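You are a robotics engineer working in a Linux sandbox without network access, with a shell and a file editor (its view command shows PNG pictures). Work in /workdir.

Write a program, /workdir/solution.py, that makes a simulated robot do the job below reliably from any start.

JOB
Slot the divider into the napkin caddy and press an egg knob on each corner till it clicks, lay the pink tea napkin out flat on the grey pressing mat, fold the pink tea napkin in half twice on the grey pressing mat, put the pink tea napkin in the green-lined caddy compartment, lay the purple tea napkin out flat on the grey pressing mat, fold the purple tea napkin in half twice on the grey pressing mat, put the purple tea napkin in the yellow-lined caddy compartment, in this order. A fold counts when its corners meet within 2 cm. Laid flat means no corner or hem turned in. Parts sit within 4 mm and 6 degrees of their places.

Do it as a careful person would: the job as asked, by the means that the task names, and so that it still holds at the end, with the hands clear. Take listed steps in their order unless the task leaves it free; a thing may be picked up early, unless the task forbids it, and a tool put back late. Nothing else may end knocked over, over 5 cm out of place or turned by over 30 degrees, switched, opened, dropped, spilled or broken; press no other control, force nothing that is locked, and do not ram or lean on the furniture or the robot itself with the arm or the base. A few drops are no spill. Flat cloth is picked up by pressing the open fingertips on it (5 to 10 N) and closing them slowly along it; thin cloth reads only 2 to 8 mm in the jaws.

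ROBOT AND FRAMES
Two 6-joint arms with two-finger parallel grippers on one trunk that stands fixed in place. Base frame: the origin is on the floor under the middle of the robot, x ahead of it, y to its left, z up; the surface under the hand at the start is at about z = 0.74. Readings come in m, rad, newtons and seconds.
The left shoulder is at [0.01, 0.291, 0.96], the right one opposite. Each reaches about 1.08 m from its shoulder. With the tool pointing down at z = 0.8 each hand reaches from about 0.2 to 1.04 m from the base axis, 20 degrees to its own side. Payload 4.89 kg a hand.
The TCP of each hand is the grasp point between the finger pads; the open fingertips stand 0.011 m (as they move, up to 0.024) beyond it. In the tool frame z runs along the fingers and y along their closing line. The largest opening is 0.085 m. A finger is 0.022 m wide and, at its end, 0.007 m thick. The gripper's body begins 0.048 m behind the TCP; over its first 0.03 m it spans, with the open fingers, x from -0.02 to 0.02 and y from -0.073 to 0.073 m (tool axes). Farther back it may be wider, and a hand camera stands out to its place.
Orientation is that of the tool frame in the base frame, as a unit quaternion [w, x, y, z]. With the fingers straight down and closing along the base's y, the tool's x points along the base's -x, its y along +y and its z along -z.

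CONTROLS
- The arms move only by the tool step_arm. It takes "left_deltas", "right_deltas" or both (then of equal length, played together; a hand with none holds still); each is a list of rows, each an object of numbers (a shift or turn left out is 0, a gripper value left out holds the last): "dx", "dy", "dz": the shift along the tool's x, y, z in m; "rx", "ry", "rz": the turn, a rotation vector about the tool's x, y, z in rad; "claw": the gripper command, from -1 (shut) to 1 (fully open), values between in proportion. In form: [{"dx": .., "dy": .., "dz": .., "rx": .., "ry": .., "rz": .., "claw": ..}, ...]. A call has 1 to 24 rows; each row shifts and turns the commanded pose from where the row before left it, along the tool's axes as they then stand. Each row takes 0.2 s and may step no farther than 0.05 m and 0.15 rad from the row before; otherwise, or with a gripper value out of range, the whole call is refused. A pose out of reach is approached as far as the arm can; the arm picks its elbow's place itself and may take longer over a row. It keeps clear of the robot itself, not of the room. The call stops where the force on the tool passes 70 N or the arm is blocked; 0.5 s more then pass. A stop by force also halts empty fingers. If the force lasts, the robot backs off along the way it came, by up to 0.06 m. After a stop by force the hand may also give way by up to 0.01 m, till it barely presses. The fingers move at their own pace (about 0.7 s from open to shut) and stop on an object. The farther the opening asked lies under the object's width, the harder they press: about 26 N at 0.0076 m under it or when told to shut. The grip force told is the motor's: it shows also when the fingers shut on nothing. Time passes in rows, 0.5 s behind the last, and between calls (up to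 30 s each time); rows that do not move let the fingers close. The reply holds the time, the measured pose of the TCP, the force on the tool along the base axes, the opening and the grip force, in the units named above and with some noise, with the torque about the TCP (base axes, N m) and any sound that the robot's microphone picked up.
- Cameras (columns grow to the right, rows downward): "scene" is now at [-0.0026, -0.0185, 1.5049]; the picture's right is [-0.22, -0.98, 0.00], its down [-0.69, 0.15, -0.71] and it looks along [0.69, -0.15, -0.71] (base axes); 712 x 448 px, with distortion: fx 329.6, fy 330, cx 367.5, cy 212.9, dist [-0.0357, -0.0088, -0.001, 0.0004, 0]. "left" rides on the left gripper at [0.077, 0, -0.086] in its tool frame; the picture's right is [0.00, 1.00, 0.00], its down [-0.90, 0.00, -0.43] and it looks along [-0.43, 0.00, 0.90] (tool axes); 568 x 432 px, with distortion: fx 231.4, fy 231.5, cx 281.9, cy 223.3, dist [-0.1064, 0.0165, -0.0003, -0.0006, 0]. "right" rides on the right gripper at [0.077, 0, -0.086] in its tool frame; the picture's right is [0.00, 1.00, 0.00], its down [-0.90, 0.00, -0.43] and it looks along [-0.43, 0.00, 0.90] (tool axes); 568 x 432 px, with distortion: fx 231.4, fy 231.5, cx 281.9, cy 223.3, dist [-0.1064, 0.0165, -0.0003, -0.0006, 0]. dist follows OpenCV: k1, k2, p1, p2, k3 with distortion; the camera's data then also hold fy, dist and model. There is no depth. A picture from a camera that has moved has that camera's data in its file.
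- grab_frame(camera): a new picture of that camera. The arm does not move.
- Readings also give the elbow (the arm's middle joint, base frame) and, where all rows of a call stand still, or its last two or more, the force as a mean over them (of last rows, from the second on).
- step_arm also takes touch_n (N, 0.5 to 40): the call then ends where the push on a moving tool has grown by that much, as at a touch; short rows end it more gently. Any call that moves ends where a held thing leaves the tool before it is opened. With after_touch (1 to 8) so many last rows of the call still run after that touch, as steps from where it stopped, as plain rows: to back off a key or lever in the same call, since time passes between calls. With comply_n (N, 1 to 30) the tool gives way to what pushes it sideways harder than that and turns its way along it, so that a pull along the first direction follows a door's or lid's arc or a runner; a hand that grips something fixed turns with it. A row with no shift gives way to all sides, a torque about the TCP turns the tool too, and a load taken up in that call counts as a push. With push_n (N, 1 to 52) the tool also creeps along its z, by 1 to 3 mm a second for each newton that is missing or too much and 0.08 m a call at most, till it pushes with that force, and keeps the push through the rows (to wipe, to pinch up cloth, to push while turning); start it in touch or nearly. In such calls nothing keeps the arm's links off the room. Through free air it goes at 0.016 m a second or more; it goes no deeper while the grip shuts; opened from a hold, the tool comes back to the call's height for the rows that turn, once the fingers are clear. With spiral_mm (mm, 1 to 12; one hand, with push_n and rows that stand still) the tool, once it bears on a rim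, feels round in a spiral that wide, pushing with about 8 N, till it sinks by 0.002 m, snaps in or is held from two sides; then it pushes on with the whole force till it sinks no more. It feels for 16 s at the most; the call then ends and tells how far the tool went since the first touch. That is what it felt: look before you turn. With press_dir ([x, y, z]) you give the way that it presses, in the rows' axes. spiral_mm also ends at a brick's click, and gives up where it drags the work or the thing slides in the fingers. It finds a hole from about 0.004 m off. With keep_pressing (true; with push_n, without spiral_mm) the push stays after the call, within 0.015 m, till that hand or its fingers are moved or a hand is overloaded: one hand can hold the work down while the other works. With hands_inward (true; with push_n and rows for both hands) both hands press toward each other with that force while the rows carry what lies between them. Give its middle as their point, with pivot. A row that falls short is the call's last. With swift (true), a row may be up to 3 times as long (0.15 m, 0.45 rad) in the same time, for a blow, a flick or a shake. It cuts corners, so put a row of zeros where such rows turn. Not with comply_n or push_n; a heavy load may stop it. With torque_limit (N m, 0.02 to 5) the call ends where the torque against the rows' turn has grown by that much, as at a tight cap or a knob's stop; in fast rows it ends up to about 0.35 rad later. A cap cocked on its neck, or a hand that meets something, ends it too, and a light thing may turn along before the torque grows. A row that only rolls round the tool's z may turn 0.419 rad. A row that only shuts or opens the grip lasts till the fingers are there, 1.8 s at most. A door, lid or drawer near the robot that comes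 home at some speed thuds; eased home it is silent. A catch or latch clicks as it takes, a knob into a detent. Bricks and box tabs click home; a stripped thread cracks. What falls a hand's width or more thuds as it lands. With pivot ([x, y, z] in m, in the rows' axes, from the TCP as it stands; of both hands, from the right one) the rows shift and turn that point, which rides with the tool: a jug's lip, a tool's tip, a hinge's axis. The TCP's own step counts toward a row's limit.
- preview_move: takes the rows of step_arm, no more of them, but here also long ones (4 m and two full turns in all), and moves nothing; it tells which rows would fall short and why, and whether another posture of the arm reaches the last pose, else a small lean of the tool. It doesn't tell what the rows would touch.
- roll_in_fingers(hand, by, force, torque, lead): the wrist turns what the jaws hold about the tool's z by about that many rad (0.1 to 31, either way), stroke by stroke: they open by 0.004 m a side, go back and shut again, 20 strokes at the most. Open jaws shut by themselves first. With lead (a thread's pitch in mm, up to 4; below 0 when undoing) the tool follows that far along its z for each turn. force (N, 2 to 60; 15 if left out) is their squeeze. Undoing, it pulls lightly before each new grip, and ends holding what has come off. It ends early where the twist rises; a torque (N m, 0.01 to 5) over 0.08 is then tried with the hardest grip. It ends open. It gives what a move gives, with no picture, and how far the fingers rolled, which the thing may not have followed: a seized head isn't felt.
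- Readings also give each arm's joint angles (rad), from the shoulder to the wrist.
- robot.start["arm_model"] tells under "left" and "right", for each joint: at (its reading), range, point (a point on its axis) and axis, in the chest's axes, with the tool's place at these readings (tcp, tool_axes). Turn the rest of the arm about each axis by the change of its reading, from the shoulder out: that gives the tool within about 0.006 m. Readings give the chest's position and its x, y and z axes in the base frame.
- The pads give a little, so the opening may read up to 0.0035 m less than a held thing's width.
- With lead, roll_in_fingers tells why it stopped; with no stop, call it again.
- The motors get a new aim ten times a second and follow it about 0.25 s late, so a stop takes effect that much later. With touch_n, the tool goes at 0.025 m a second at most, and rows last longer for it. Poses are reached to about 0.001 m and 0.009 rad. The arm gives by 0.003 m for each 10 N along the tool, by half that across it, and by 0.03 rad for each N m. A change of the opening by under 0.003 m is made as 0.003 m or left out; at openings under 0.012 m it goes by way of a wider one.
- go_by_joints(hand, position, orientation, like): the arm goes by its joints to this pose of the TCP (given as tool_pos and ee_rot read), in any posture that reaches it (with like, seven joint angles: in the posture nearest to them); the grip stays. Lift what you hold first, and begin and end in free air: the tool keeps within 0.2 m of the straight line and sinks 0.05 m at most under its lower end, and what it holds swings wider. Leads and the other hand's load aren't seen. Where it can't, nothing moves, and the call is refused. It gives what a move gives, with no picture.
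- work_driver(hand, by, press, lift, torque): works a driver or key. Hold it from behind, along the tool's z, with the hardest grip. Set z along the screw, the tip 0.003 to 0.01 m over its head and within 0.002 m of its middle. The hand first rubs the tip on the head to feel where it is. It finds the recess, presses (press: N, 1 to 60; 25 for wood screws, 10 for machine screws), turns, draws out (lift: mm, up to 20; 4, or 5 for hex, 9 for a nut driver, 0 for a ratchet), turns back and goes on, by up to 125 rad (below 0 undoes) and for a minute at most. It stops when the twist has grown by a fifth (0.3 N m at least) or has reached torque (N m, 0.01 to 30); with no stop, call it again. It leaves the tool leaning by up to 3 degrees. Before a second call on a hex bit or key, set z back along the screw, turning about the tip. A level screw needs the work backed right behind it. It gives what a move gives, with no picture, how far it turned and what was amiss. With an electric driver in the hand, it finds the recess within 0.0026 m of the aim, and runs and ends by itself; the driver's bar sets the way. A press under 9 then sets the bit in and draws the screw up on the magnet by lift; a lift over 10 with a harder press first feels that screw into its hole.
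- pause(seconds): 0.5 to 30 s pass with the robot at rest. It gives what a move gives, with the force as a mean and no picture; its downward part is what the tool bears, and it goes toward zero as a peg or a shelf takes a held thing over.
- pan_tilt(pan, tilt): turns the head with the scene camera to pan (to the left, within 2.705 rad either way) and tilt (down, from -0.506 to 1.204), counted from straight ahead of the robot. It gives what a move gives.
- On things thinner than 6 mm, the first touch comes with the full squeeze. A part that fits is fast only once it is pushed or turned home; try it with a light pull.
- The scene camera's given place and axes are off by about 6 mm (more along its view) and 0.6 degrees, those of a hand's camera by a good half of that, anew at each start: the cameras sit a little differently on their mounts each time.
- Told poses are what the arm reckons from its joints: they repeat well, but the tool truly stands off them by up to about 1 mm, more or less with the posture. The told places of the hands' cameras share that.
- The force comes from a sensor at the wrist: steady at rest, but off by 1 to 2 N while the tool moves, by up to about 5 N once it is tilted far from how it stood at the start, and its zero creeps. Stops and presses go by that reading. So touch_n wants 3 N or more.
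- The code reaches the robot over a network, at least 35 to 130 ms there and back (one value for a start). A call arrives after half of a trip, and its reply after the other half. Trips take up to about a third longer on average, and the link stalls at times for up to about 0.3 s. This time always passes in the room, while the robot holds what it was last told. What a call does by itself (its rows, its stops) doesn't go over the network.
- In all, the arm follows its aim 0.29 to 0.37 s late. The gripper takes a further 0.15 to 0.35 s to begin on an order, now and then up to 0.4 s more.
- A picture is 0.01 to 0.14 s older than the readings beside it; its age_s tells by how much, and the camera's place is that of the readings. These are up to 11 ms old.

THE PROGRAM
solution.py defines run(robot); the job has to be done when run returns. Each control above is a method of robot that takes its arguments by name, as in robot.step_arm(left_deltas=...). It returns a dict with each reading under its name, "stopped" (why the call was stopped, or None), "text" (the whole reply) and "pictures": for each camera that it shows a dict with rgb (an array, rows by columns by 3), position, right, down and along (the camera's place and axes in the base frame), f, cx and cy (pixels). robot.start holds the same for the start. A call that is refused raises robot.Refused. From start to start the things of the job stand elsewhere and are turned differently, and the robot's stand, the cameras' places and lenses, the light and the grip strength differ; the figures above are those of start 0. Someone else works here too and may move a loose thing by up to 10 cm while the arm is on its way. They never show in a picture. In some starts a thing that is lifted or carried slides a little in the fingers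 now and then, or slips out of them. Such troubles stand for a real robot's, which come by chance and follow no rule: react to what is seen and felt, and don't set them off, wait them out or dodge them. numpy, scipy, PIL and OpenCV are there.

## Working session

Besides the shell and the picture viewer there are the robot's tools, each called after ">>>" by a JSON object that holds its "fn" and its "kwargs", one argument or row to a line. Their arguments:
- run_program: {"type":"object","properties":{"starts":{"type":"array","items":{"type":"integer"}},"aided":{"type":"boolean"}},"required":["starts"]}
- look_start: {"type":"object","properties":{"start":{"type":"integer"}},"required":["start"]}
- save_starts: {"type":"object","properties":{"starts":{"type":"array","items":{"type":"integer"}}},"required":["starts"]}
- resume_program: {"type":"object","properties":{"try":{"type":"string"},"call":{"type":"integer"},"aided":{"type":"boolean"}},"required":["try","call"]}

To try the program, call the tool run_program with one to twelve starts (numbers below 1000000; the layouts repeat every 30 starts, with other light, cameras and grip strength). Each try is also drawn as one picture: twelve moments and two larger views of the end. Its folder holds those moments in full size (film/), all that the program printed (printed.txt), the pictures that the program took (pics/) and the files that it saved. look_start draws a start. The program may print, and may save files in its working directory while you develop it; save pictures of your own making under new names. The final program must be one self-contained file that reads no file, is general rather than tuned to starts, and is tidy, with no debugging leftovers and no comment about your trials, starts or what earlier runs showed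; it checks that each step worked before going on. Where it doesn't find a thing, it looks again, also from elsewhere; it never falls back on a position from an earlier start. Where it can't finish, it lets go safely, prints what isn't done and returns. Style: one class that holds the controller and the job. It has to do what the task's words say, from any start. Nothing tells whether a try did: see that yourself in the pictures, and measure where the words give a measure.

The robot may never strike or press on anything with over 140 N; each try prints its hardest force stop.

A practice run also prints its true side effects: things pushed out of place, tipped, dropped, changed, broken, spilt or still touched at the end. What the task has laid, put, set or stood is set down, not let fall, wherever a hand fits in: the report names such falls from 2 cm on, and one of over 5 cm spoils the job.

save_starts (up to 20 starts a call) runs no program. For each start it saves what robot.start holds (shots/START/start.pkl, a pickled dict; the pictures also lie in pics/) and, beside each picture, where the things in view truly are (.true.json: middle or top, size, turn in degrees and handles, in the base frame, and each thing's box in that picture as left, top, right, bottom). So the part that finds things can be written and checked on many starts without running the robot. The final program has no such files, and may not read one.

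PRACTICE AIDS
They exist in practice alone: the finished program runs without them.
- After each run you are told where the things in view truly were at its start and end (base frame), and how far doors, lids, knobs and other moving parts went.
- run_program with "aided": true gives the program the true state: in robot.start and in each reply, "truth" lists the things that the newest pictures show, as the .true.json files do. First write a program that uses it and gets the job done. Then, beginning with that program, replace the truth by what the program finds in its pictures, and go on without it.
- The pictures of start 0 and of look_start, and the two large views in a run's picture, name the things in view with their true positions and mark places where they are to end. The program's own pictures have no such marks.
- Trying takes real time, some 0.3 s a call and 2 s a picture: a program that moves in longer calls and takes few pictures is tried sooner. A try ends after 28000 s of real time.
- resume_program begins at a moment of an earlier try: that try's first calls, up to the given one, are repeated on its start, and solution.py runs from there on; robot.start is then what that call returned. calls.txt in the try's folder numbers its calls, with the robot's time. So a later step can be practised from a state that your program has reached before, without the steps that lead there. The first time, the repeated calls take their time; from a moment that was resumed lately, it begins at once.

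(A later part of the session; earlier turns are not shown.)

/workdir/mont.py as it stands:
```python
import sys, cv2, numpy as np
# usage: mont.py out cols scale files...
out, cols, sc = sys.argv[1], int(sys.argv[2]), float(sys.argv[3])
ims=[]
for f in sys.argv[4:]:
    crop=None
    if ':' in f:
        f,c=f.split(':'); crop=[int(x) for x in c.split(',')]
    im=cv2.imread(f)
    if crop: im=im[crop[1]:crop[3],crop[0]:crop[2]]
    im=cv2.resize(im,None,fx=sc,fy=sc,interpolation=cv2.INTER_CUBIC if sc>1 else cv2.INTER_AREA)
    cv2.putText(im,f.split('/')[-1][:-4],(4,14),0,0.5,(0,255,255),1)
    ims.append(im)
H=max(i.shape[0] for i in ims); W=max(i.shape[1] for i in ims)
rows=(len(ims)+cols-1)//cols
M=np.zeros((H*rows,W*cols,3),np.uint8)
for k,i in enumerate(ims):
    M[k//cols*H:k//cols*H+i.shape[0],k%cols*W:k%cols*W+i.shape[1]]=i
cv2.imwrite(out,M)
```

>>> {"fn": "resume_program", "kwargs": {
  "try": "runs/066_start115",
  "call": 217,
  "aided": true
}}

```text
start 115: the program ran to its end; ended at 474 s after 21 calls; force stops 0; side effects: none; picture: runs/077_start115/film.png
truly, at the start (base frame, m): napkin caddy middle [0.648, -0.555, 0.76], turned 92.0 degrees; caddy divider middle [0.552, -0.143, 0.771], turned -88.0 degrees; egg knob middle [0.64, -0.166, 0.76], turned -18.0 degrees; egg knob middle [0.584, -0.308, 0.76], turned -5.0 degrees; egg knob middle [0.479, -0.265, 0.76], turned -18.0 degrees; egg knob middle [0.658, -0.115, 0.76], turned -76.0 degrees; tea napkin middle [0.49, 0.192, 0.757], its own corners [[0.531, 0.292, 0.741], [0.503, 0.184, 0.741], [0.466, 0.079, 0.741], [0.483, 0.156, 0.768]], 19% lying open; grey pressing mat top [0.603, -0.158, 0.745], turned -90.0 degrees; green-lined caddy compartment top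 [0.744, -0.552, 0.748], turned 92.0 degrees; tea napkin middle [0.804, 0.157, 0.756], its own corners [[0.689, 0.162, 0.75], [0.777, 0.122, 0.741], [0.911, 0.125, 0.741], [0.791, 0.249, 0.745]], 24% lying open; yellow-lined caddy compartment top [0.552, -0.558, 0.748], turned 92.0 degrees
truly, at the end (base frame, m): napkin caddy middle [0.647, -0.557, 0.76], turned 92.0 degrees; caddy divider middle [0.647, -0.556, 0.778], turned -88.0 degrees; egg knob middle [0.448, -0.479, 0.788], turned -63.0 degrees; egg knob middle [0.846, -0.634, 0.788], turned -25.0 degrees; egg knob middle [0.84, -0.466, 0.788], turned -36.0 degrees; tea napkin middle [0.586, -0.155, 0.748], its own corners [[0.519, -0.227, 0.756], [0.524, -0.224, 0.746], [0.498, -0.211, 0.75], [0.523, -0.228, 0.755]], 28% lying open; grey pressing mat top [0.603, -0.158, 0.745], turned -90.0 degrees; green-lined caddy compartment top [0.743, -0.553, 0.748], turned 92.0 degrees; tea napkin middle [0.804, 0.157, 0.756], its own corners [[0.689, 0.162, 0.75], [0.777, 0.122, 0.741], [0.911, 0.125, 0.741], [0.791, 0.249, 0.745]], 24% lying open; yellow-lined caddy compartment top [0.551, -0.56, 0.748], turned 92.0 degrees; twig nest middle [0.54, 0.79, 0.747], turned -90.0 degrees; twig nest middle [0.625, 0.79, 0.747], turned -90.0 degrees
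(0.003, 0.27, 8.0, 0.058, 0)
bite [(2.9, 3), (2.3, 29)]
hang [2.3, 2.3]
30 u [8, -18, 7, 3] v [-2, 12, -6, -5] z [1, 5, 10, 11] top 16
```

>>> {"fn": "resume_program", "kwargs": {
  "try": "runs/066_start115",
  "call": 217,
  "aided": true
}}

```text
start 115: the program ran to its end; ended at 477 s after 21 calls; force stops 0; side effects: none; picture: runs/078_start115/film.png
truly, at the start (base frame, m): napkin caddy middle [0.648, -0.555, 0.76], turned 92.0 degrees; caddy divider middle [0.552, -0.143, 0.771], turned -88.0 degrees; egg knob middle [0.64, -0.166, 0.76], turned -18.0 degrees; egg knob middle [0.584, -0.308, 0.76], turned -5.0 degrees; egg knob middle [0.479, -0.265, 0.76], turned -18.0 degrees; egg knob middle [0.658, -0.115, 0.76], turned -76.0 degrees; tea napkin middle [0.49, 0.192, 0.757], its own corners [[0.531, 0.292, 0.741], [0.503, 0.184, 0.741], [0.466, 0.079, 0.741], [0.483, 0.156, 0.768]], 19% lying open; grey pressing mat top [0.603, -0.158, 0.745], turned -90.0 degrees; green-lined caddy compartment top [0.744, -0.552, 0.748], turned 92.0 degrees; tea napkin middle [0.804, 0.157, 0.756], its own corners [[0.689, 0.162, 0.75], [0.777, 0.122, 0.741], [0.911, 0.125, 0.741], [0.791, 0.249, 0.745]], 24% lying open; yellow-lined caddy compartment top [0.552, -0.558, 0.748], turned 92.0 degrees
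truly, at the end (base frame, m): napkin caddy middle [0.647, -0.557, 0.76], turned 92.0 degrees; caddy divider middle [0.647, -0.556, 0.778], turned -88.0 degrees; egg knob middle [0.448, -0.479, 0.788], turned -63.0 degrees; egg knob middle [0.846, -0.634, 0.788], turned -25.0 degrees; egg knob middle [0.84, -0.466, 0.788], turned -36.0 degrees; tea napkin middle [0.588, -0.151, 0.749], its own corners [[0.518, -0.224, 0.755], [0.518, -0.211, 0.746], [0.495, -0.194, 0.749], [0.524, -0.225, 0.755]], 28% lying open; grey pressing mat top [0.603, -0.158, 0.745], turned -90.0 degrees; green-lined caddy compartment top [0.743, -0.553, 0.748], turned 92.0 degrees; tea napkin middle [0.804, 0.157, 0.756], its own corners [[0.689, 0.162, 0.75], [0.777, 0.122, 0.741], [0.911, 0.125, 0.741], [0.791, 0.249, 0.745]], 24% lying open; yellow-lined caddy compartment top [0.551, -0.56, 0.748], turned 92.0 degrees; twig nest middle [0.54, 0.79, 0.747], turned -90.0 degrees; twig nest middle [0.625, 0.79, 0.747], turned -90.0 degrees
(0, 0.27, 8.0, 0.07, 0)
bite [(2.3, 29), (3.1, 4)]
hang [2.3, 3.1]
42 u [4, -19, 4, 10] v [3, 19, -11, -12] z [1, 4, 10, 10] top 21
```

>>> {"fn": "resume_program", "kwargs": {
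  "try": "runs/066_start115",
  "call": 217,
  "aided": true
}}

```text
start 115: the program ran to its end; ended at 473 s after 21 calls; force stops 0; side effects: none; picture: runs/079_start115/film.png
truly, at the start (base frame, m): napkin caddy middle [0.648, -0.555, 0.76], turned 92.0 degrees; caddy divider middle [0.552, -0.143, 0.771], turned -88.0 degrees; egg knob middle [0.64, -0.166, 0.76], turned -18.0 degrees; egg knob middle [0.584, -0.308, 0.76], turned -5.0 degrees; egg knob middle [0.479, -0.265, 0.76], turned -18.0 degrees; egg knob middle [0.658, -0.115, 0.76], turned -76.0 degrees; tea napkin middle [0.49, 0.192, 0.757], its own corners [[0.531, 0.292, 0.741], [0.503, 0.184, 0.741], [0.466, 0.079, 0.741], [0.483, 0.156, 0.768]], 19% lying open; grey pressing mat top [0.603, -0.158, 0.745], turned -90.0 degrees; green-lined caddy compartment top [0.744, -0.552, 0.748], turned 92.0 degrees; tea napkin middle [0.804, 0.157, 0.756], its own corners [[0.689, 0.162, 0.75], [0.777, 0.122, 0.741], [0.911, 0.125, 0.741], [0.791, 0.249, 0.745]], 24% lying open; yellow-lined caddy compartment top [0.552, -0.558, 0.748], turned 92.0 degrees
truly, at the end (base frame, m): napkin caddy middle [0.647, -0.557, 0.76], turned 92.0 degrees; caddy divider middle [0.647, -0.556, 0.778], turned -88.0 degrees; egg knob middle [0.448, -0.479, 0.788], turned -63.0 degrees; egg knob middle [0.846, -0.634, 0.788], turned -25.0 degrees; egg knob middle [0.84, -0.466, 0.788], turned -36.0 degrees; tea napkin middle [0.585, -0.151, 0.749], its own corners [[0.515, -0.218, 0.755], [0.518, -0.216, 0.746], [0.499, -0.211, 0.751], [0.523, -0.222, 0.755]], 27% lying open; grey pressing mat top [0.603, -0.158, 0.745], turned -90.0 degrees; green-lined caddy compartment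 top [0.743, -0.553, 0.748], turned 92.0 degrees; tea napkin middle [0.804, 0.157, 0.756], its own corners [[0.689, 0.162, 0.75], [0.777, 0.122, 0.741], [0.911, 0.125, 0.741], [0.791, 0.249, 0.745]], 24% lying open; yellow-lined caddy compartment top [0.551, -0.56, 0.748], turned 92.0 degrees; twig nest middle [0.54, 0.79, 0.747], turned -90.0 degrees; twig nest middle [0.625, 0.79, 0.747], turned -90.0 degrees
(0.0, 0.45, 8.0, 0.058, 0)
bite [(2.3, 29), (6.5, 22)]
hang [2.3, 2.9]
26 u [4, -15, 1, 9] v [1, 6, -1, -5] z [1, 6, 10, 10] top 18
```

>>> {"fn": "resume_program", "kwargs": {
  "try": "runs/066_start115",
  "call": 217,
  "aided": true
}}

```text
start 115: the program ran to its end; ended at 474 s after 22 calls; force stops 0; side effects: none; picture: runs/080_start115/film.png
truly, at the start (base frame, m): napkin caddy middle [0.648, -0.555, 0.76], turned 92.0 degrees; caddy divider middle [0.552, -0.143, 0.771], turned -88.0 degrees; egg knob middle [0.64, -0.166, 0.76], turned -18.0 degrees; egg knob middle [0.584, -0.308, 0.76], turned -5.0 degrees; egg knob middle [0.479, -0.265, 0.76], turned -18.0 degrees; egg knob middle [0.658, -0.115, 0.76], turned -76.0 degrees; tea napkin middle [0.49, 0.192, 0.757], its own corners [[0.531, 0.292, 0.741], [0.503, 0.184, 0.741], [0.466, 0.079, 0.741], [0.483, 0.156, 0.768]], 19% lying open; grey pressing mat top [0.603, -0.158, 0.745], turned -90.0 degrees; green-lined caddy compartment top [0.744, -0.552, 0.748], turned 92.0 degrees; tea napkin middle [0.804, 0.157, 0.756], its own corners [[0.689, 0.162, 0.75], [0.777, 0.122, 0.741], [0.911, 0.125, 0.741], [0.791, 0.249, 0.745]], 24% lying open; yellow-lined caddy compartment top [0.552, -0.558, 0.748], turned 92.0 degrees
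truly, at the end (base frame, m): napkin caddy middle [0.647, -0.557, 0.76], turned 92.0 degrees; caddy divider middle [0.647, -0.556, 0.778], turned -88.0 degrees; egg knob middle [0.448, -0.479, 0.788], turned -63.0 degrees; egg knob middle [0.846, -0.634, 0.788], turned -25.0 degrees; egg knob middle [0.84, -0.466, 0.788], turned -36.0 degrees; tea napkin middle [0.587, -0.154, 0.748], its own corners [[0.517, -0.225, 0.754], [0.52, -0.22, 0.746], [0.502, -0.211, 0.749], [0.527, -0.23, 0.755]], 27% lying open; grey pressing mat top [0.603, -0.158, 0.745], turned -90.0 degrees; green-lined caddy compartment top [0.743, -0.553, 0.748], turned 92.0 degrees; tea napkin middle [0.804, 0.157, 0.756], its own corners [[0.689, 0.162, 0.75], [0.777, 0.122, 0.741], [0.911, 0.125, 0.741], [0.791, 0.249, 0.745]], 24% lying open; yellow-lined caddy compartment top [0.551, -0.56, 0.748], turned 92.0 degrees; twig nest middle [0.54, 0.79, 0.747], turned -90.0 degrees; twig nest middle [0.625, 0.79, 0.747], turned -90.0 degrees
(0, 0.27, 14.0, 0.058, 0)
bite [(2.9, 10), (9.9, 27)]
hang [2.9, 3.1]
31 u [4, -14, 1, 11] v [2, 11, -4, -9] z [1, 4, 9, 10] top 16
```

>>> {"fn": "resume_program", "kwargs": {
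  "try": "runs/066_start115",
  "call": 217,
  "aided": true
}}

```text
start 115: the program ran to its end; ended at 483 s after 28 calls; force stops 0; side effects: none; picture: runs/081_start115/film.png
truly, at the start (base frame, m): napkin caddy middle [0.648, -0.555, 0.76], turned 92.0 degrees; caddy divider middle [0.552, -0.143, 0.771], turned -88.0 degrees; egg knob middle [0.64, -0.166, 0.76], turned -18.0 degrees; egg knob middle [0.584, -0.308, 0.76], turned -5.0 degrees; egg knob middle [0.479, -0.265, 0.76], turned -18.0 degrees; egg knob middle [0.658, -0.115, 0.76], turned -76.0 degrees; tea napkin middle [0.49, 0.192, 0.757], its own corners [[0.531, 0.292, 0.741], [0.503, 0.184, 0.741], [0.466, 0.079, 0.741], [0.483, 0.156, 0.768]], 19% lying open; grey pressing mat top [0.603, -0.158, 0.745], turned -90.0 degrees; green-lined caddy compartment top [0.744, -0.552, 0.748], turned 92.0 degrees; tea napkin middle [0.804, 0.157, 0.756], its own corners [[0.689, 0.162, 0.75], [0.777, 0.122, 0.741], [0.911, 0.125, 0.741], [0.791, 0.249, 0.745]], 24% lying open; yellow-lined caddy compartment top [0.552, -0.558, 0.748], turned 92.0 degrees
truly, at the end (base frame, m): napkin caddy middle [0.647, -0.557, 0.76], turned 92.0 degrees; caddy divider middle [0.647, -0.556, 0.778], turned -88.0 degrees; egg knob middle [0.448, -0.479, 0.788], turned -63.0 degrees; egg knob middle [0.846, -0.634, 0.788], turned -25.0 degrees; egg knob middle [0.84, -0.466, 0.788], turned -36.0 degrees; tea napkin middle [0.588, -0.154, 0.749], its own corners [[0.521, -0.226, 0.755], [0.521, -0.217, 0.746], [0.502, -0.214, 0.75], [0.529, -0.229, 0.755]], 27% lying open; grey pressing mat top [0.603, -0.158, 0.745], turned -90.0 degrees; green-lined caddy compartment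 top [0.743, -0.553, 0.748], turned 92.0 degrees; tea napkin middle [0.804, 0.157, 0.756], its own corners [[0.689, 0.162, 0.75], [0.777, 0.122, 0.741], [0.911, 0.125, 0.741], [0.791, 0.249, 0.745]], 24% lying open; yellow-lined caddy compartment top [0.551, -0.56, 0.748], turned 92.0 degrees; twig nest middle [0.54, 0.79, 0.747], turned -90.0 degrees; twig nest middle [0.625, 0.79, 0.747], turned -90.0 degrees
(0, 0.27, 8.0, 0.058, 0.004)
bite [(2.3, 29), (6.8, 18)]
hang [2.3, 3.1]
31 u [3, -16, 3, 11] v [5, 8, -5, -8] z [1, 5, 10, 10] top 18
```

```bash
cd /workdir && cat src/50_cloth.py
```

```text
    # ------------------------------------------------------- seeing napkins

    @staticmethod
    def dyed(view, colour=None, glare=True):
        """Where a map shows a napkin's colour, or that of either, which pales where the picture is overexposed."""
        (tint, warmth), light = np.moveaxis(view["chroma"], -1, 0), view["rgb"].max(axis=-1)
        pale = glare & (light > max(0.88 * np.percentile(light * view["seen"], 99), 180))
        cloth = (tint > np.where(pale, -0.08, 0.19)) & (light > 45) & view["seen"]
        return cloth & ((tint - warmth > 0.33) == (colour == "purple")) if colour else cloth

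    def napkin_patch(self, view, colour):
        """The part of a map that a napkin covers, or None."""
        sure = self.dyed(view, colour, glare=False) & self.inside(view, self.table, -0.025)
        patches = self.blobs(view, self.dyed(view, colour) & self.inside(view, self.table, -0.005), 0.002, 0.003)
        return max(patches, key=lambda patch: sure[patch].sum(), default=None)

    def napkin_outline(self, picture, colour):
        """A napkin's outline in a picture, anticlockwise, and whether all of it is in view; or None."""
        view = self.table_view(picture, cell=0.004)
        sure = self.dyed(view, colour, glare=False) & self.inside(view, self.table, -0.01)
        patches = self.blobs(view, sure, 0.003, 0.012)
        if not patches:
            return None
        view = self.overhead(picture, view["xy"][patches[0]].mean(axis=0), 0.33, MAT_Z, 0.001)
        patch = self.napkin_patch(view, colour)
        if patch is None:
            return None
        whole = view["seen"][cv2.dilate(patch.astype(np.uint8), np.ones((7, 7), np.uint8)) > 0].all()
        return self.traced(view, patch), whole

    @staticmethod
    def traced(view, patch):
        """The outline of a part of a map, anticlockwise."""
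        contour = cv2.findContours(patch.astype(np.uint8), cv2.RETR_EXTERNAL, cv2.CHAIN_APPROX_NONE)[0][0][::-1, 0]
        return view["xy"][contour[:, 1], contour[:, 0]]

    def see_napkin(self, colour, near):
        """A napkin's whole outline from above."""
        def guesses():
            yield near
            for picture in self.views_of_table():
                found = self.napkin_outline(picture, colour)
                yield found and self.box(found[0])[0]

        for guess in guesses():
            for height in () if guess is None else (0.42, 0.5, 0.58):
                hand = "left" if guess[1] > -0.05 else "right"
                self.park([other for other in HANDS if other != hand])
                found = self.napkin_outline(self.look(hand, guess, height, self.outward(hand, guess)), colour)
                if found is None:
                    break
                guess = self.napkin_place = self.box(found[0])[0]
                if found[1]:
                    return found[0]
        raise self.Stuck(f"the {colour} napkin was not found")

    def vertices(self, outline):
        """Indices of the outline's points at which its convex hull bends."""
        kept = list(np.sort(cv2.convexHull(outline.astype(np.float32), returnPoints=False)[:, 0]))
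        while len(kept) > 3:
            points = outline[kept]
            before, chords = np.roll(points, 1, axis=0), np.roll(points, -1, axis=0) - np.roll(points, 1, axis=0)
            bulges = [abs((point - start) @ self.across(self.unit(chord)))
                      for point, start, chord in zip(points, before, chords)]
            if min(bulges) > 0.007:
                break
            del kept[int(np.argmin(bulges))]
        return kept

    def inner_angle(self, outline, index):
        """The outline's angle at a point, between its courses a little way off on either side."""
        near, far = (np.take(outline, index + np.array([steps, -steps]), axis=0, mode="wrap") for steps in (10, 45))
        ahead, back = far - near
        return (self.bearing(back) - self.bearing(ahead)) % (2 * np.pi)

    def brim(self, outline, point, normal):
        """The point, moved along a normal to the outline's outermost place across a finger's width."""
        offsets = outline - point
        near = offsets[(np.abs(offsets @ self.across(normal)) < 0.011) & (np.abs(offsets @ normal) < 0.025)]
        return point + normal * (np.percentile(near @ normal, 80) if len(near) else 0.0)

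    @staticmethod
    def best_path(gain):
        """The way down a table's rows, a column aside at most from row to row, that gathers the most; with its mean."""
        totals = [gain[0]]
        for row in gain[1:]:
            padded = np.pad(totals[-1] - 0.1, 1, constant_values=-1e3)
            totals.append(row + np.max([padded[:-2], totals[-1], padded[2:]], axis=0))
        path = [int(totals[-1].argmax())]
        for total in totals[-2::-1]:
            first = max(path[-1] - 1, 0)
            path.append(first + int(total[first:path[-1] + 2].argmax()))
        return np.array(path[::-1]), totals[-1].max() / len(gain)

    def hem_lines(self, picture, origin, along, inward, length):
        """How far inward of a line a folded napkin's brim and its uppermost hem run, every 2 mm of a stretch.
        The innermost line of stitches tells the hem, or its sharp edge where it curls up; NaN if none shows."""
        runs, offsets = np.arange(0.0, length, 0.0005), np.arange(-0.025, 0.055, 0.0005)
        points = origin + runs[:, None, None] * along + offsets[:, None] * inward
        rgb, seen = self.sample(picture, np.insert(points, 2, self.floor(origin) + 0.002, axis=-1))
        rgb = cv2.GaussianBlur(rgb, (0, 0), 0.6, sigmaY=4.0)[::4]
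        cloth = self.dyed(dict(rgb=rgb, chroma=self.chroma(picture, rgb), seen=seen[::4]))
        bare = ~cloth & ~np.roll(cloth, 4, axis=1) & (offsets < 0.02)
        brim = np.where(bare, np.arange(len(offsets)) + 1, 0).max(axis=1)
        cloth[:, -6:] = False
        light = np.log(rgb.sum(axis=-1) + 12)
        near, far = (np.array([np.roll(light, k, axis=1), np.roll(light, -k, axis=1)]) - light for k in (3, 6))
        groove = (3 * near.mean(axis=0) - far.mean(axis=0)) / 2
        grain = np.median(np.abs(groove[cloth])) if cloth.any() else 1.0
        stitches = np.clip(np.minimum(near.min(axis=0), groove) / max(2.5 * grain, 0.015), 0, 1) * cloth
        steps = 3 * np.abs(near[0] - near[1]) - 2 * np.abs(far[0] - far[1])
        ridges = np.minimum(-near.max(axis=0), -groove)
        edges = np.clip(np.maximum(steps / 0.2, ridges / max(6 * grain, 0.05)), 0, 1) ** 2 * cloth
        hem, outer, columns = np.full(len(rgb), np.nan), brim + 3, np.arange(len(offsets))
        while True:
            path, strength = self.best_path(stitches * (columns > outer[:, None] + 4))
            if strength < 0.42:
                break
            outer = np.maximum(path, outer)
            hem = offsets[outer] - STITCH
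        path, strength = self.best_path(edges * (offsets > np.fmax(offsets[brim] + 0.004, hem + 0.003)[:, None]))
        return offsets[brim], offsets[path] if strength > 0.5 else hem

    def corner_gaps(self, picture, corner, ways):
        """How far the uppermost sheet's corner lies inside the outline's, along the two sides that leave it."""
        lines = [self.hem_lines(picture, corner + 0.025 * along, along, inward, 0.09)
                 for inward, along in (ways, ways[::-1])]
        return [np.median((hem - brim)[:15]) for brim, hem in lines]

    def corner_spread(self, picture, corner, ways):
        """How far apart the corners of a folded napkin's sheets show: those that jut out of its outline, and the
        uppermost sheet's, where its two hems meet. NaN if a hem does not show."""
        hems = np.array([self.hem_lines(picture, corner + 0.02 * along, along, inward, 0.056)[1]
                         for inward, along in (ways, ways[::-1])])
        middle = corner + 0.02 * ways.sum(axis=0)
        view = self.overhead(picture, middle, 0.06, self.floor(middle) + 0.004, 0.0005)
        patches = self.blobs(view, self.dyed(view), 0.001, 0.003)
        if np.isnan(hems).any() or not patches:
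            return np.nan
        uppermost = corner + np.polyfit(0.012 + 0.002 * np.arange(hems.shape[1]), hems.T, 1)[1] @ ways
        outline = self.traced(view, patches[0])
        courses = np.array([self.bearing(chord) for chord in np.roll(outline, -8, axis=0) - outline])
        bends = self.wrap(courses - np.roll(courses, 8))
        sharpest = bends >= np.max([np.roll(bends, shift) for shift in range(-6, 7)], axis=0)
        tips = np.vstack([uppermost, outline[sharpest & (bends > 0.6) & (np.linalg.norm(outline - corner, axis=1) < 0.036)]])
        return np.linalg.norm(tips[:, None] - tips, axis=2).max()

    def peek(self, places, height, yaw):
        """Close pictures of a place for each hand named."""
        self.park([hand for hand in HANDS if hand not in places])
        self.travel({hand: self.viewpoint(hand, place, height, yaw) for hand, place in places.items()}, JAW, 0.86)
        return [self.shoot(hand) for hand in places]

    # ----------------------------------------------------- handling napkins

    def tipped(self, place, z, yaw, lean=0.0, roll=0.0):
        """The pose with the shut fingertips at a place."""
        pose = self.posed(place, z, yaw, lean, roll)
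        pose[:3] -= self.rotation(yaw, lean, roll).apply([0, 0, TIP])
        return pose

    def reaching(self, hand, place, z, yaw, lean=0.0, roll=0.0):
        """The same, tipped outward as far as reach needs."""
        way = self.heading(self.outward(hand, place) - yaw)
        for tilt in np.arange(0.0, 0.9, 0.04):
            pose = self.tipped(place, z, yaw, *([lean, roll] + tilt * way))
            if self.reachable(hand, pose):
                return pose
        return self.within_reach(hand, self.tipped(place, z, yaw, lean, roll))

    def fingertips(self, pose):
        return pose[:3] + self.rotation(*pose[3:]).apply([0, 0, TIP])

    def floor(self, place):
        if np.all(self.offsets_in(self.caddy, place) < CADDY_HALF):
            return LINING_Z
        return MAT_Z if self.on_mat(place) else TABLE_Z

    def has_room(self, place):
        """Whether fingers can work at a place, which is on the table and away from the caddy's walls."""
        off = self.offsets_in(self.caddy, place)
        in_compartment = np.all(np.abs(off - [COMPARTMENT, 0.0]) < 0.068)
        return place[0] > self.near_edge() + 0.02 and (in_compartment or np.any(off - CADDY_HALF > 0.03))

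    def near_edge(self):
        return self.table[:, 0].min()

    def holding(self, hand):
        return self.opening(hand) > 0.0006 and self.reading[hand + "_gripper_force"] > 1.0

    def stroke_poses(self, grips, stroke, width, rise=0.0):
        """The hands' poses at one opening of a stroke; a grip is (point, normal, yaw, lean)."""
        drawn_back = TIP - OPEN_TIP + FINGER_LINK * (np.cos(np.arcsin(JAW / 2 / FINGER_LINK - FINGER_INSET))
                                                     - np.cos(np.arcsin(width / 2 / FINGER_LINK - FINGER_INSET)))
        slope = stroke.step / (max(width, 0.016) + FINGER_THICK)
        rise += abs(slope) * (width + FINGER_THICK) / 2 - drawn_back
        poses = {}
        for hand, (point, normal, yaw, lean) in grips.items():
            place = point if stroke.anchor is None else point + (stroke.anchor + width / 2) * normal
            roll = -slope * np.sign(self.across(self.heading(yaw)) @ normal)
            poses[hand] = self.tipped(place, self.floor(point) + FINGER_HALF * abs(np.sin(lean)) + rise, yaw, lean, roll)
        return poses

    def can_take(self, poses):
        return self.apart(poses) and all(map(self.reachable, poses, poses.values()))

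    def can_stroke(self, grips, stroke):
        return all(self.has_room(grip[0]) for grip in grips.values()) and \
            all(self.can_take(self.stroke_poses(grips, stroke, width, rise))
                for width, rise in ((stroke.first, 0.04), (stroke.last, -0.005)))

    def lone_grip(self, point, normal, stroke):
        """A grip for one hand that can make a stroke there, as upright as may be; or None.
        Without a normal the jaws close across the arm's plane."""
        for lean in (0.0, 0.15, 0.3, 0.45, 0.6):
            for hand in HANDS if point[1] > -0.05 else HANDS[::-1]:
                plane = self.outward(hand, point)
                way = self.across(self.heading(plane)) if normal is None else normal
                grips = {hand: (point, way, plane + self.wrap(self.bearing(way) + np.pi / 2 - plane, np.pi), lean)}
                if self.can_stroke(grips, stroke):
                    return grips
        return None

    def pair_grips(self, points, normal, stroke, track=None, choices=LEANS):
        """Grips for the left and the right hand at two points, with the cameras outboard where the wrists allow
        it, and leaning as room and reach need, there and on the track from their middle; None if there are none."""
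        along = self.wrap(self.bearing(points[1] - points[0]) + np.pi / 2)
        holds = {}
        for hand, point in zip(HANDS, points):
            yaw = along - SIDE[hand] * np.pi / 2
            inboard = abs(yaw - self.outward(hand, point)) > 2.85
            holds[hand] = (point, yaw + inboard * SIDE[hand] * np.pi, 1 - 2 * inboard)
        for leans in choices:
            grips = {hand: (point, normal, yaw, sign * lean)
                     for (hand, (point, yaw, sign)), lean in zip(holds.items(), leans)}
            middle, hold = self.hold(grips, stroke)
            if self.can_stroke(grips, stroke) and (track is None or self.can_carry(hold, track(middle))):
                return grips
        return None

    def reach_poses(self, poses, jaws=None, **options):
        return self.move({hand: [pose] for hand, pose in poses.items()}, jaws, **options)

    def bear_down(self, grips, stroke):
        """Bring the fingertips down where a stroke begins, till they press; False if they did not get there."""
        self.park([hand for hand in HANDS if hand not in grips])
        if not self.travel(self.stroke_poses(grips, stroke, stroke.first, 0.07), stroke.first, 0.84):
            return False
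        self.reach_poses(self.stroke_poses(grips, stroke, stroke.first, 0.002), step=0.018)
        return self.reach_poses({hand: self.pose[hand] for hand in grips}, rest=2, push_n=stroke.force)

    def rise(self, hands, height):
        """Lift the hands out of a push."""
        self.reach_poses({hand: self.shifted(hand, height) for hand in hands}, step=0.012, rest=1)
        for hand in hands:
            self.resync(hand)

    def work_jaws(self, grips, stroke):
        """Press the fingertips on the cloth and slowly open or shut them along it."""
        if self.bear_down(grips, stroke):
            last = max(stroke.last, LEAST_OPENING)
            widths = [*np.linspace(stroke.first, last, int(abs(last - stroke.first) / 0.004) + 1), stroke.last]
            if stroke.anchor is None:
                self.move({hand: [self.pose[hand]] * len(widths[1:]) for hand in grips}, widths[1:], push_n=stroke.force)
            else:
                self.plough(grips, stroke, widths)
            for _ in range(2):
                if not stroke.last and any(self.reading[hand + "_gripper_force"] < 2 for hand in grips):
                    self.set_jaws(grips, 0.0)
        self.rise(grips, 0.018)

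    def plough(self, grips, stroke, widths):
        """Take the jaws through openings while the hands shift so that the inner fingers stay in their places."""
        stages = [self.stroke_poses(grips, stroke, width, 0.0 if width else 0.001) for width in widths]
        paths = {}
        for hand in grips:
            path = self.pose[hand] + [poses[hand] - stages[0][hand] for poses in stages]
            paths[hand] = np.stack([(path[:-1] + path[1:]) / 2, path[1:]], axis=1).reshape(-1, 6)
        self.move(paths, np.repeat(widths[1:], 2), rest=0 if stroke.last else 3)

    def take(self, grips, stroke):
        """Pick up cloth; True if every hand got some, else they let go again."""
        self.work_jaws(grips, stroke)
        caught = all(map(self.holding, grips))
        if not caught:
            self.release(grips)
        return caught

    def nudge(self, grips, shifts):
        """Press lightly on the uppermost layer with shut fingers and slide it."""
        if grips is None:
            return
        if self.bear_down(grips, NUDGE):
            slid = {hand: self.pose[hand] + [*shift, 0, 0, 0, 0] for hand, shift in zip(grips, shifts)}
            self.reach_poses(slid, step=0.003, rest=1)
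        self.rise(grips, 0.018)

    def hold(self, grips, stroke):
        """The middle between the shut fingertips, and each hand's offset from it and attitude."""
        poses = self.stroke_poses(grips, stroke._replace(step=0.0), 0.0)
        middle = np.mean([self.fingertips(pose)[:2] for pose in poses.values()], axis=0)
        return middle, {hand: (self.fingertips(pose)[:2] - middle, pose[3:]) for hand, pose in poses.items()}

    def held_poses(self, hold, x, y, rise, turn, *tilt):
        """The hands' poses with the hold's middle at a place over the mat, turned, and tipped toward x and y."""
        poses = {}
        for hand, (offset, (yaw, *slant)) in hold.items():
            slant = slant + self.placed(np.array([0, 0, -yaw - turn]), tilt or (0.0, 0.0))
            poses[hand] = self.reaching(hand, self.placed(np.array([x, y, turn]), offset), MAT_Z + rise, yaw + turn, *slant)
        return poses

    def can_carry(self, hold, track):
        stages = np.array([[poses[hand] for hand in hold] for poses in (self.held_poses(hold, *point) for point in track)])
        stages = np.concatenate(np.linspace(stages[:-1], stages[1:], 4))
        return all(self.apart(dict(zip(hold, poses))) for poses in stages)

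    def carry(self, hold, track, step=0.045):
        """Take a hold through waypoints for as long as a hand has cloth; True if every hand still has."""
        stages = [self.held_poses(hold, *point) for point in track]
        while stages and any(map(self.holding, hold)):
            if self.move({hand: [poses[hand] for poses in stages] for hand in hold}, step=step, rest=1):
                break
            gaps = [sum(np.linalg.norm(poses[hand][:3] - self.pose[hand][:3]) for hand in hold) for poses in stages]
            self.reach_poses(stages[int(np.argmin(gaps))], step=step)
            stages = stages[int(np.argmin(gaps)) + 1:]
        return all(map(self.holding, hold))

    def drag_track(self, middle, turn, length, x, y, tilt=0.0):
        """Waypoints that lift cloth of some length till it hangs free, let it down in front of the table and
        draw it over the table's edge, which irons out what trails, to a place on the mat."""
        front, rise = self.near_edge() - (0.05 if length < NAPKIN else 0.07), min(0.3 * length, 0.075)
        halfway = 0.6 * middle + 0.4 * np.array([front, y])
        return [(*middle, 0.04, 0.0), (*halfway, length + 0.03, turn / 2), (front, y, length + 0.02, turn),
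                (front, y, rise, turn), (x - 0.12, y, rise, turn), (x - 0.02, y, 0.025, turn, -tilt, 0.0),
                (x, y, 0.009, turn, -tilt, 0.0)]

    def drag(self, grips, stroke, track):
        """Take the napkin and lay it down along a track; True if no hand missed or lost it."""
        if not self.take(grips, stroke):
            return False
        middle, hold = self.hold(grips, stroke)
        track = track(middle)
        kept = self.carry(hold, track[:4]) and self.carry(hold, track[4:], 0.035)
        if not kept:
            self.carry(hold, self.drag_track(middle, track[-1][3], NAPKIN, self.mat[0] + 0.15, track[-1][1])[4:])
        self.release(hold)
        return kept

    def release(self, hands, width=0.015):
        """Open a little and draw the fingers off the cloth along their length."""
        self.set_jaws(hands, width)
        back = {hand: self.pose[hand] - np.append(self.aim[hand][1].apply([0, 0, 0.04]), [0, 0, 0]) for hand in hands}
        self.reach_poses({hand: self.within_reach(hand, pose) for hand, pose in back.items()}, step=0.02)
```

```bash
cd /workdir && ls runs/076_start115 runs/076_start115/pics && cat runs/076_start115/log.txt | cut -c1-220 | head -60; python3 mont.py tmp/m.png 4 1.0 runs/07[6-9]_start115/z*.png runs/08[01]_start115/z*.png
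```

```text
runs/076_start115:
c02.pkl
calls.txt
d01.pkl
d01.png
d05.pkl
d05.png
film
film.png
log.txt
pics
printed.txt
solution.py
z03_up.png
z04_hang.png

runs/076_start115/pics:
258_right.json
258_right.png
260_right.json
260_right.png
262_right.json
262_right.png
271_right.json
271_right.png
273_right.json
273_right.png
280_right.json
280_right.png
  . t=427.6/1 n4 r 0.6638 -0.1428 1.0690 f-0.4-1.1+0.4 o85.3 g0  
SEE 1 pink  0.52 0.51 box [309, 154] top 0.756 PAIRS [[5, 5, 6], [-5, -8, 2]]
  . t=430.5/5 n9 r 0.5692 -0.1626 0.7989 f+0.6-0.4+0.1 o85.3 g0  
PEEK 2  PAIRS [[5, 5, 6], [-5, -8, 2]]
HEM 0 1 9
  . t=434.2/9 n15 r 0.4589 -0.5596 1.0808 f-0.7-1.0-0.1 o85.3 g0  
  . t=440.3/13 n24 l 0.6764 -0.0130 0.8488 f+0.1-0.4+0.9 o58.0 g0 r 0.4529 -0.2983 0.8497 f-1.1-0.7+0.3 o58.5 g0  
  . t=442.1/15 n6 l 0.6354 -0.1591 0.8346 f-0.2-0.2+0.9 o58.0 g0 r 0.5031 -0.1644 0.8357 f-1.1-0.7+0.7 o58.5 g0  
  . t=443.6/17 n4 l 0.6353 -0.1594 0.7675 f-0.5-0.2+3.3 o58.0 g0 r 0.5028 -0.1650 0.7676 f-1.2-1.1+1.2 o58.5 g0  
  . t=444.8/20 n3 l 0.6350 -0.1591 0.7672 f+0.2-0.4+8.3 o58.8 g2 r 0.5035 -0.1650 0.7663 f-1.6-0.6+6.3 o58.5 g0 {'push_n': 8.0} 
PRESS True [58, 0] {'l': [0.631, -0.159, -3.1, 0.27], 'r': [0.51, -0.164, 0.041, 0.27]}
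  . t=450.4/43 n12 l 0.6360 -0.1596 0.7722 f-1.7-1.0+7.6 o3.1 g29 r 0.5034 -0.1645 0.7714 f-8.0-0.5+18.6 o9.1 g27 {'push_n': 8.0} 
  . t=451.7/50 n3 l 0.6359 -0.1589 0.7860 f-0.7-0.6+0.0 o2.3 g29 r 0.5033 -0.1651 0.7855 f-0.5-1.4-0.7 o9.1 g26  
BITE  True 2 pinch 58 [(2.3, 29), (9.1, 26)]
  . t=455.2/72 n14 l 0.3235 -0.0912 0.9367 f+0.9-1.8+0.3 o2.3 g29 r 0.3244 -0.2234 0.9376 f+0.2+1.2-0.9 o3.1 g9  
  . t=456.7/82 n4 l 0.3236 -0.0913 0.8137 f+0.8-2.1+0.3 o2.3 g28 r 0.3231 -0.2238 0.8141 f+0.2+2.0-1.3 o3.1 g9  
  . t=459.8/101 n12 l 0.6504 -0.0903 0.7766 f-2.3-3.5+3.2 o2.3 g28 r 0.6496 -0.2240 0.7745 f+1.6+2.9+0.9 o3.1 g10  
  . t=461.9/108 n1 l 0.6509 -0.0906 0.7771 f-0.7-0.9+0.6 o15.1 g0 r 0.6501 -0.2250 0.7749 f+1.9+1.0-1.0 o15.1 g0  
  . t=462.9/112 n2 l 0.6669 -0.0797 0.8099 f-0.9-0.9+0.4 o15.1 g0 r 0.6666 -0.2354 0.8094 f+1.7-0.1-1.9 o15.1 g0  
  . t=467.5/116 n19 l 0.4579 0.5605 1.0770 f+0.8+0.4+0.2 o15.1 g0  
  . t=471.1/120 n15 r 0.6647 -0.1425 1.0687 f+0.2-0.4-0.5 o85.3 g0  
SEE 5 pink  0.28 0.27 box [169, 163] top 0.764 FOUR 28 [[2, -3, 4], [7, 2, -5], [-16, 8, -1], [8, -6, 4]]
```

View /workdir/tmp/m.png

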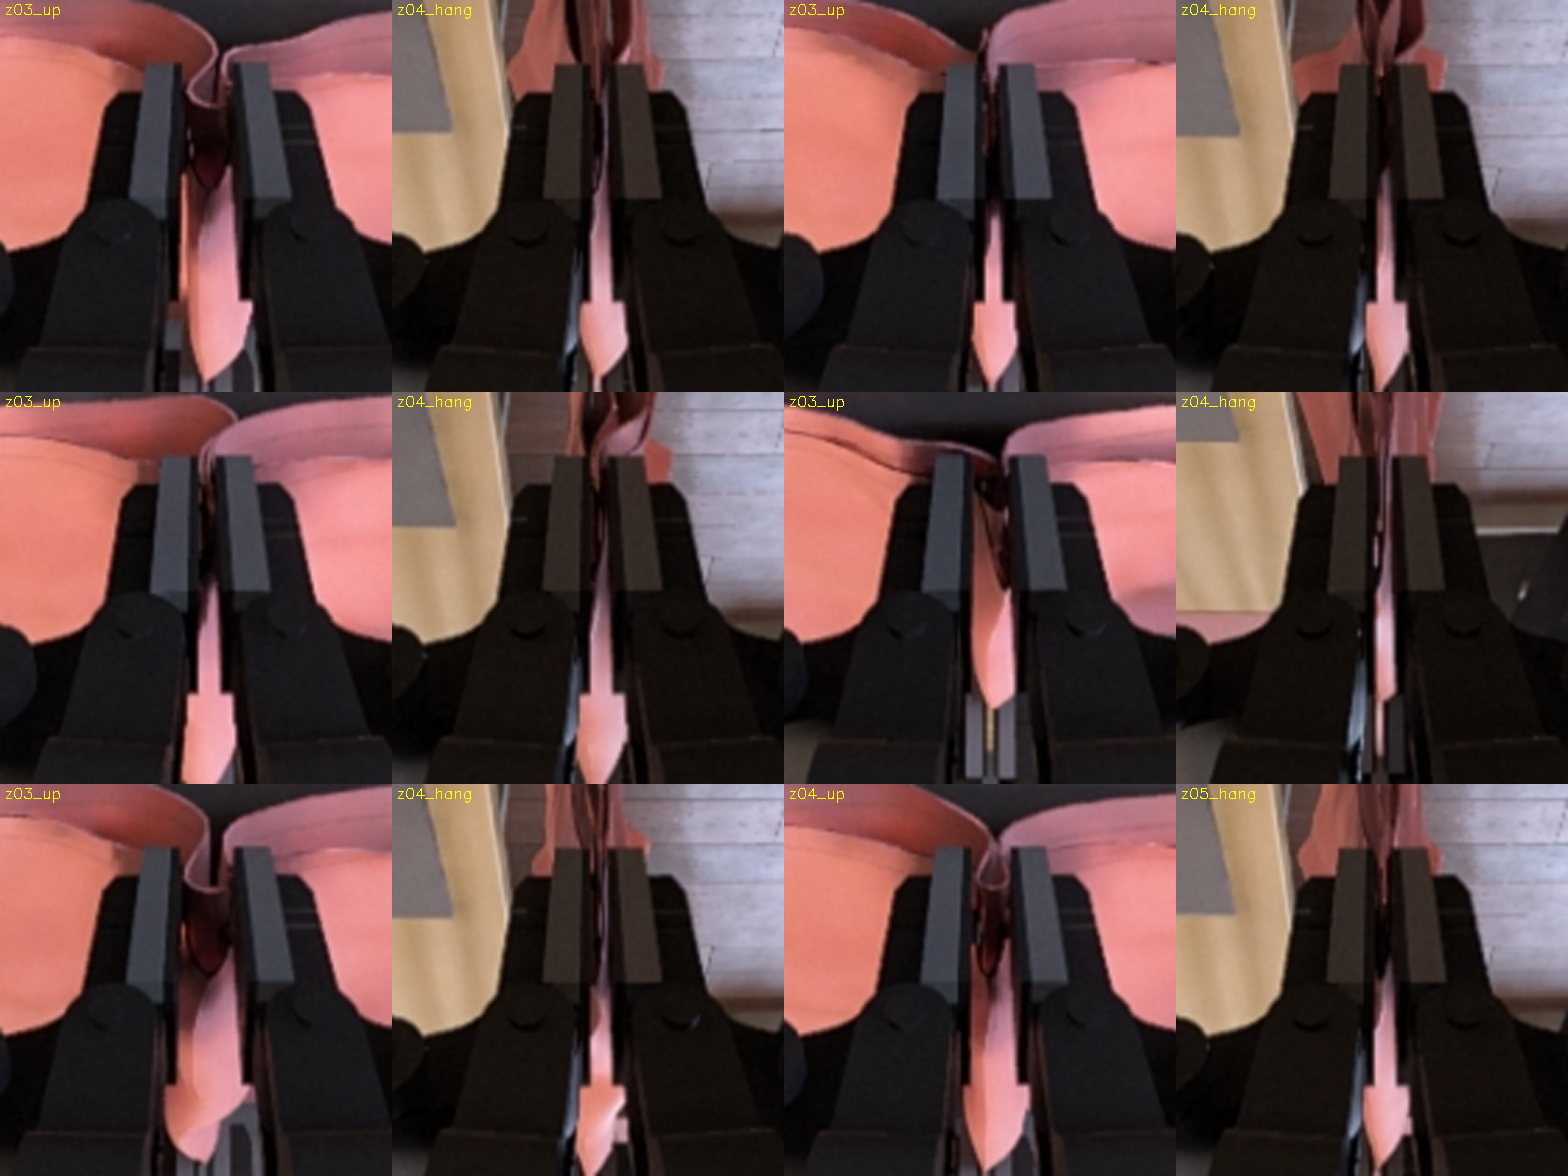

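```bash
cd /workdir && python3 mont.py tmp/m.png 3 1.0 runs/076_start115/pics/258_right.png runs/076_start115/pics/260_right.png runs/076_start115/pics/262_right.png runs/076_start115/pics/271_right.png runs/076_start115/pics/273_right.png runs/076_start115/pics/280_right.png; cat src/00_head.py | sed -n 1,200p
```

```text
"""Assemble the napkin caddy, then flatten, fold and stow two tea napkins.

A hand's pose is (x, y, z, yaw, lean, roll): yaw turns the downward tool about
the vertical, lean tips the fingers away from the camera's side, and roll tips
them along their closing line. A frame is (x, y, yaw) on the table.
"""
from collections import namedtuple
from functools import partial
from itertools import chain

import cv2
import numpy as np
from scipy.optimize import least_squares
from scipy.spatial.transform import Rotation

HANDS = ("left", "right")
SIDE = {"left": 1.0, "right": -1.0}
SQUARE = np.array([[1.0, 1], [1, -1], [-1, -1], [-1, 1]])

# Arm and gripper geometry (m).
SHOULDER = (0.06, 0.42, 0.96)
ARM_SPAN, ARM_OFFSET, WRIST_LINK = 0.809, 0.134, 0.1
PALM, FLANGE, TOOL_LENGTH = 0.08, 0.14, 0.242  # behind the TCP
WRIST_GAP = 0.112  # the least distance between the axes of the two hands and wrists
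WALL_GAPS = (0.03, 0.05, 0.058, 0.072)  # from the wall to the jaws, the camera, the flange and the wrist
HAND_CAMERA = np.array([0.077, 0.0, -0.086])
MOUNT_WEIGHTS = (300, 300, 200, 400, 400, 400)  # how firmly a camera is taken to sit as it is told to
JAW, FINGER_HALF, FINGER_THICK = 0.085, 0.011, 0.007
OPEN_TIP, TIP = 0.011, 0.0245  # the fingertips beyond the TCP, open and shut
FINGER_LINK, FINGER_INSET = 0.05715, 0.0935  # a finger swings on this link, shut at this share of it inward

# The things of the job (m).
TABLE_Z, MAT_Z, MAT_HALF = 0.740, 0.745, 0.19
RIM_Z, LINING_Z, PEG_Z = 0.773, 0.748, 0.7765
CADDY_HALF = (0.206, 0.098)
PEG = (0.196, 0.085)
COMPARTMENT = 0.096
DIVIDER_HALF, DIVIDER_THICK, DIVIDER_Z, DIVIDER_TOP = 0.098, 0.010, 0.772, 0.797
SLOT_RISE = 0.007  # from the mat up to the slots' floor
EGG_Z, EGG_RISE = 0.760, 0.028  # an egg's middle on the mat, and from there up to a peg
EGG_RADIUS = 0.0125
EGG_HOLD = 0.015  # the TCP above a held egg's middle
NAPKIN = 0.297
STITCH = 0.0072  # from a hem to its line of stitches
LEDGE = 0.007  # how far the lower layer is to show beyond the upper one at the corners of the first fold
MIDDLE_LEDGE = 0.0085  # the same midway, where it is pinched for the second fold
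TOW_LENGTH = 0.1  # from the fingers to the point about which a towed napkin swings
TOW_OFFSET, TOW_LAG = 0.037, 0.08  # it is held so far beside its middle, and then lags askew by this angle

# How the jaws work on cloth, along a normal through a point: their first and last opening, the inner
# finger's place (None if both fingers move alike), how much lower the outer one stands, and the push.
Stroke = namedtuple("Stroke", "first last anchor step force")
HEAP_PLOUGH = Stroke(0.040, 0.0, -0.034, 0.0022, 10.0)
HEM_PLOUGH = Stroke(0.036, 0.0, -0.030, 0.0014, 10.0)
CREST_PLOUGH = Stroke(0.046, 0.0, -0.034, 0.0010, 10.0)
PINCH = Stroke(0.044, 0.0, None, 0.0, 8.0)
WIDE_PINCH = Stroke(0.058, 0.0, None, 0.0, 8.0)
NUDGE = Stroke(0.0, 0.0, None, 0.0, 4.0)
LEAST_OPENING = 0.0125  # under which the jaws do not move in small steps
CREST_TILT = 0.45  # lays a fold's pinched crest over as it is set down
# How the left and the right hand may lean away from each other, the best first.
LEANS = ((0, 0), (0.15, 0.15), (0.27, 0.27), (0.36, 0.36), (0.1, 0.45), (0.45, 0.1),
         (-0.15, 0), (0, -0.15), (-0.3, 0), (0, -0.3))

# Colours as (tint, warmth) against the mat's grey: least and most of each.
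COLOURS = {
    "wood": ((-0.32, -0.07), (0.22, 0.70)),
    "grey": ((-0.12, 0.12), (-0.25, 0.18)),
    "green": ((-1.30, -0.45), (-0.20, 0.50)),
    "yellow": ((-1.50, -0.42), (0.62, 2.00)),
    "brown": ((-0.10, 0.25), (0.36, 1.30)),
    "blue": ((-0.40, 0.08), (-1.30, -0.32)),
}


class Job:
    """The controller and the job."""

    class Stuck(Exception):
        """A step cannot be finished."""

    def __init__(self, robot):
        self.robot = robot
        self.reading = robot.start
        self.aim, self.pose = {}, {}
        for hand in HANDS:
            self.pose[hand] = np.zeros(6)
            self.resync(hand)
        self.mount = {camera: np.zeros(6) for camera in ("scene",) + HANDS}
        self.grey = {camera: np.array([0.05, 0.15]) for camera in self.mount}
        self.heard = set()
        self.table = self.mat = self.caddy = self.napkin_place = None
```

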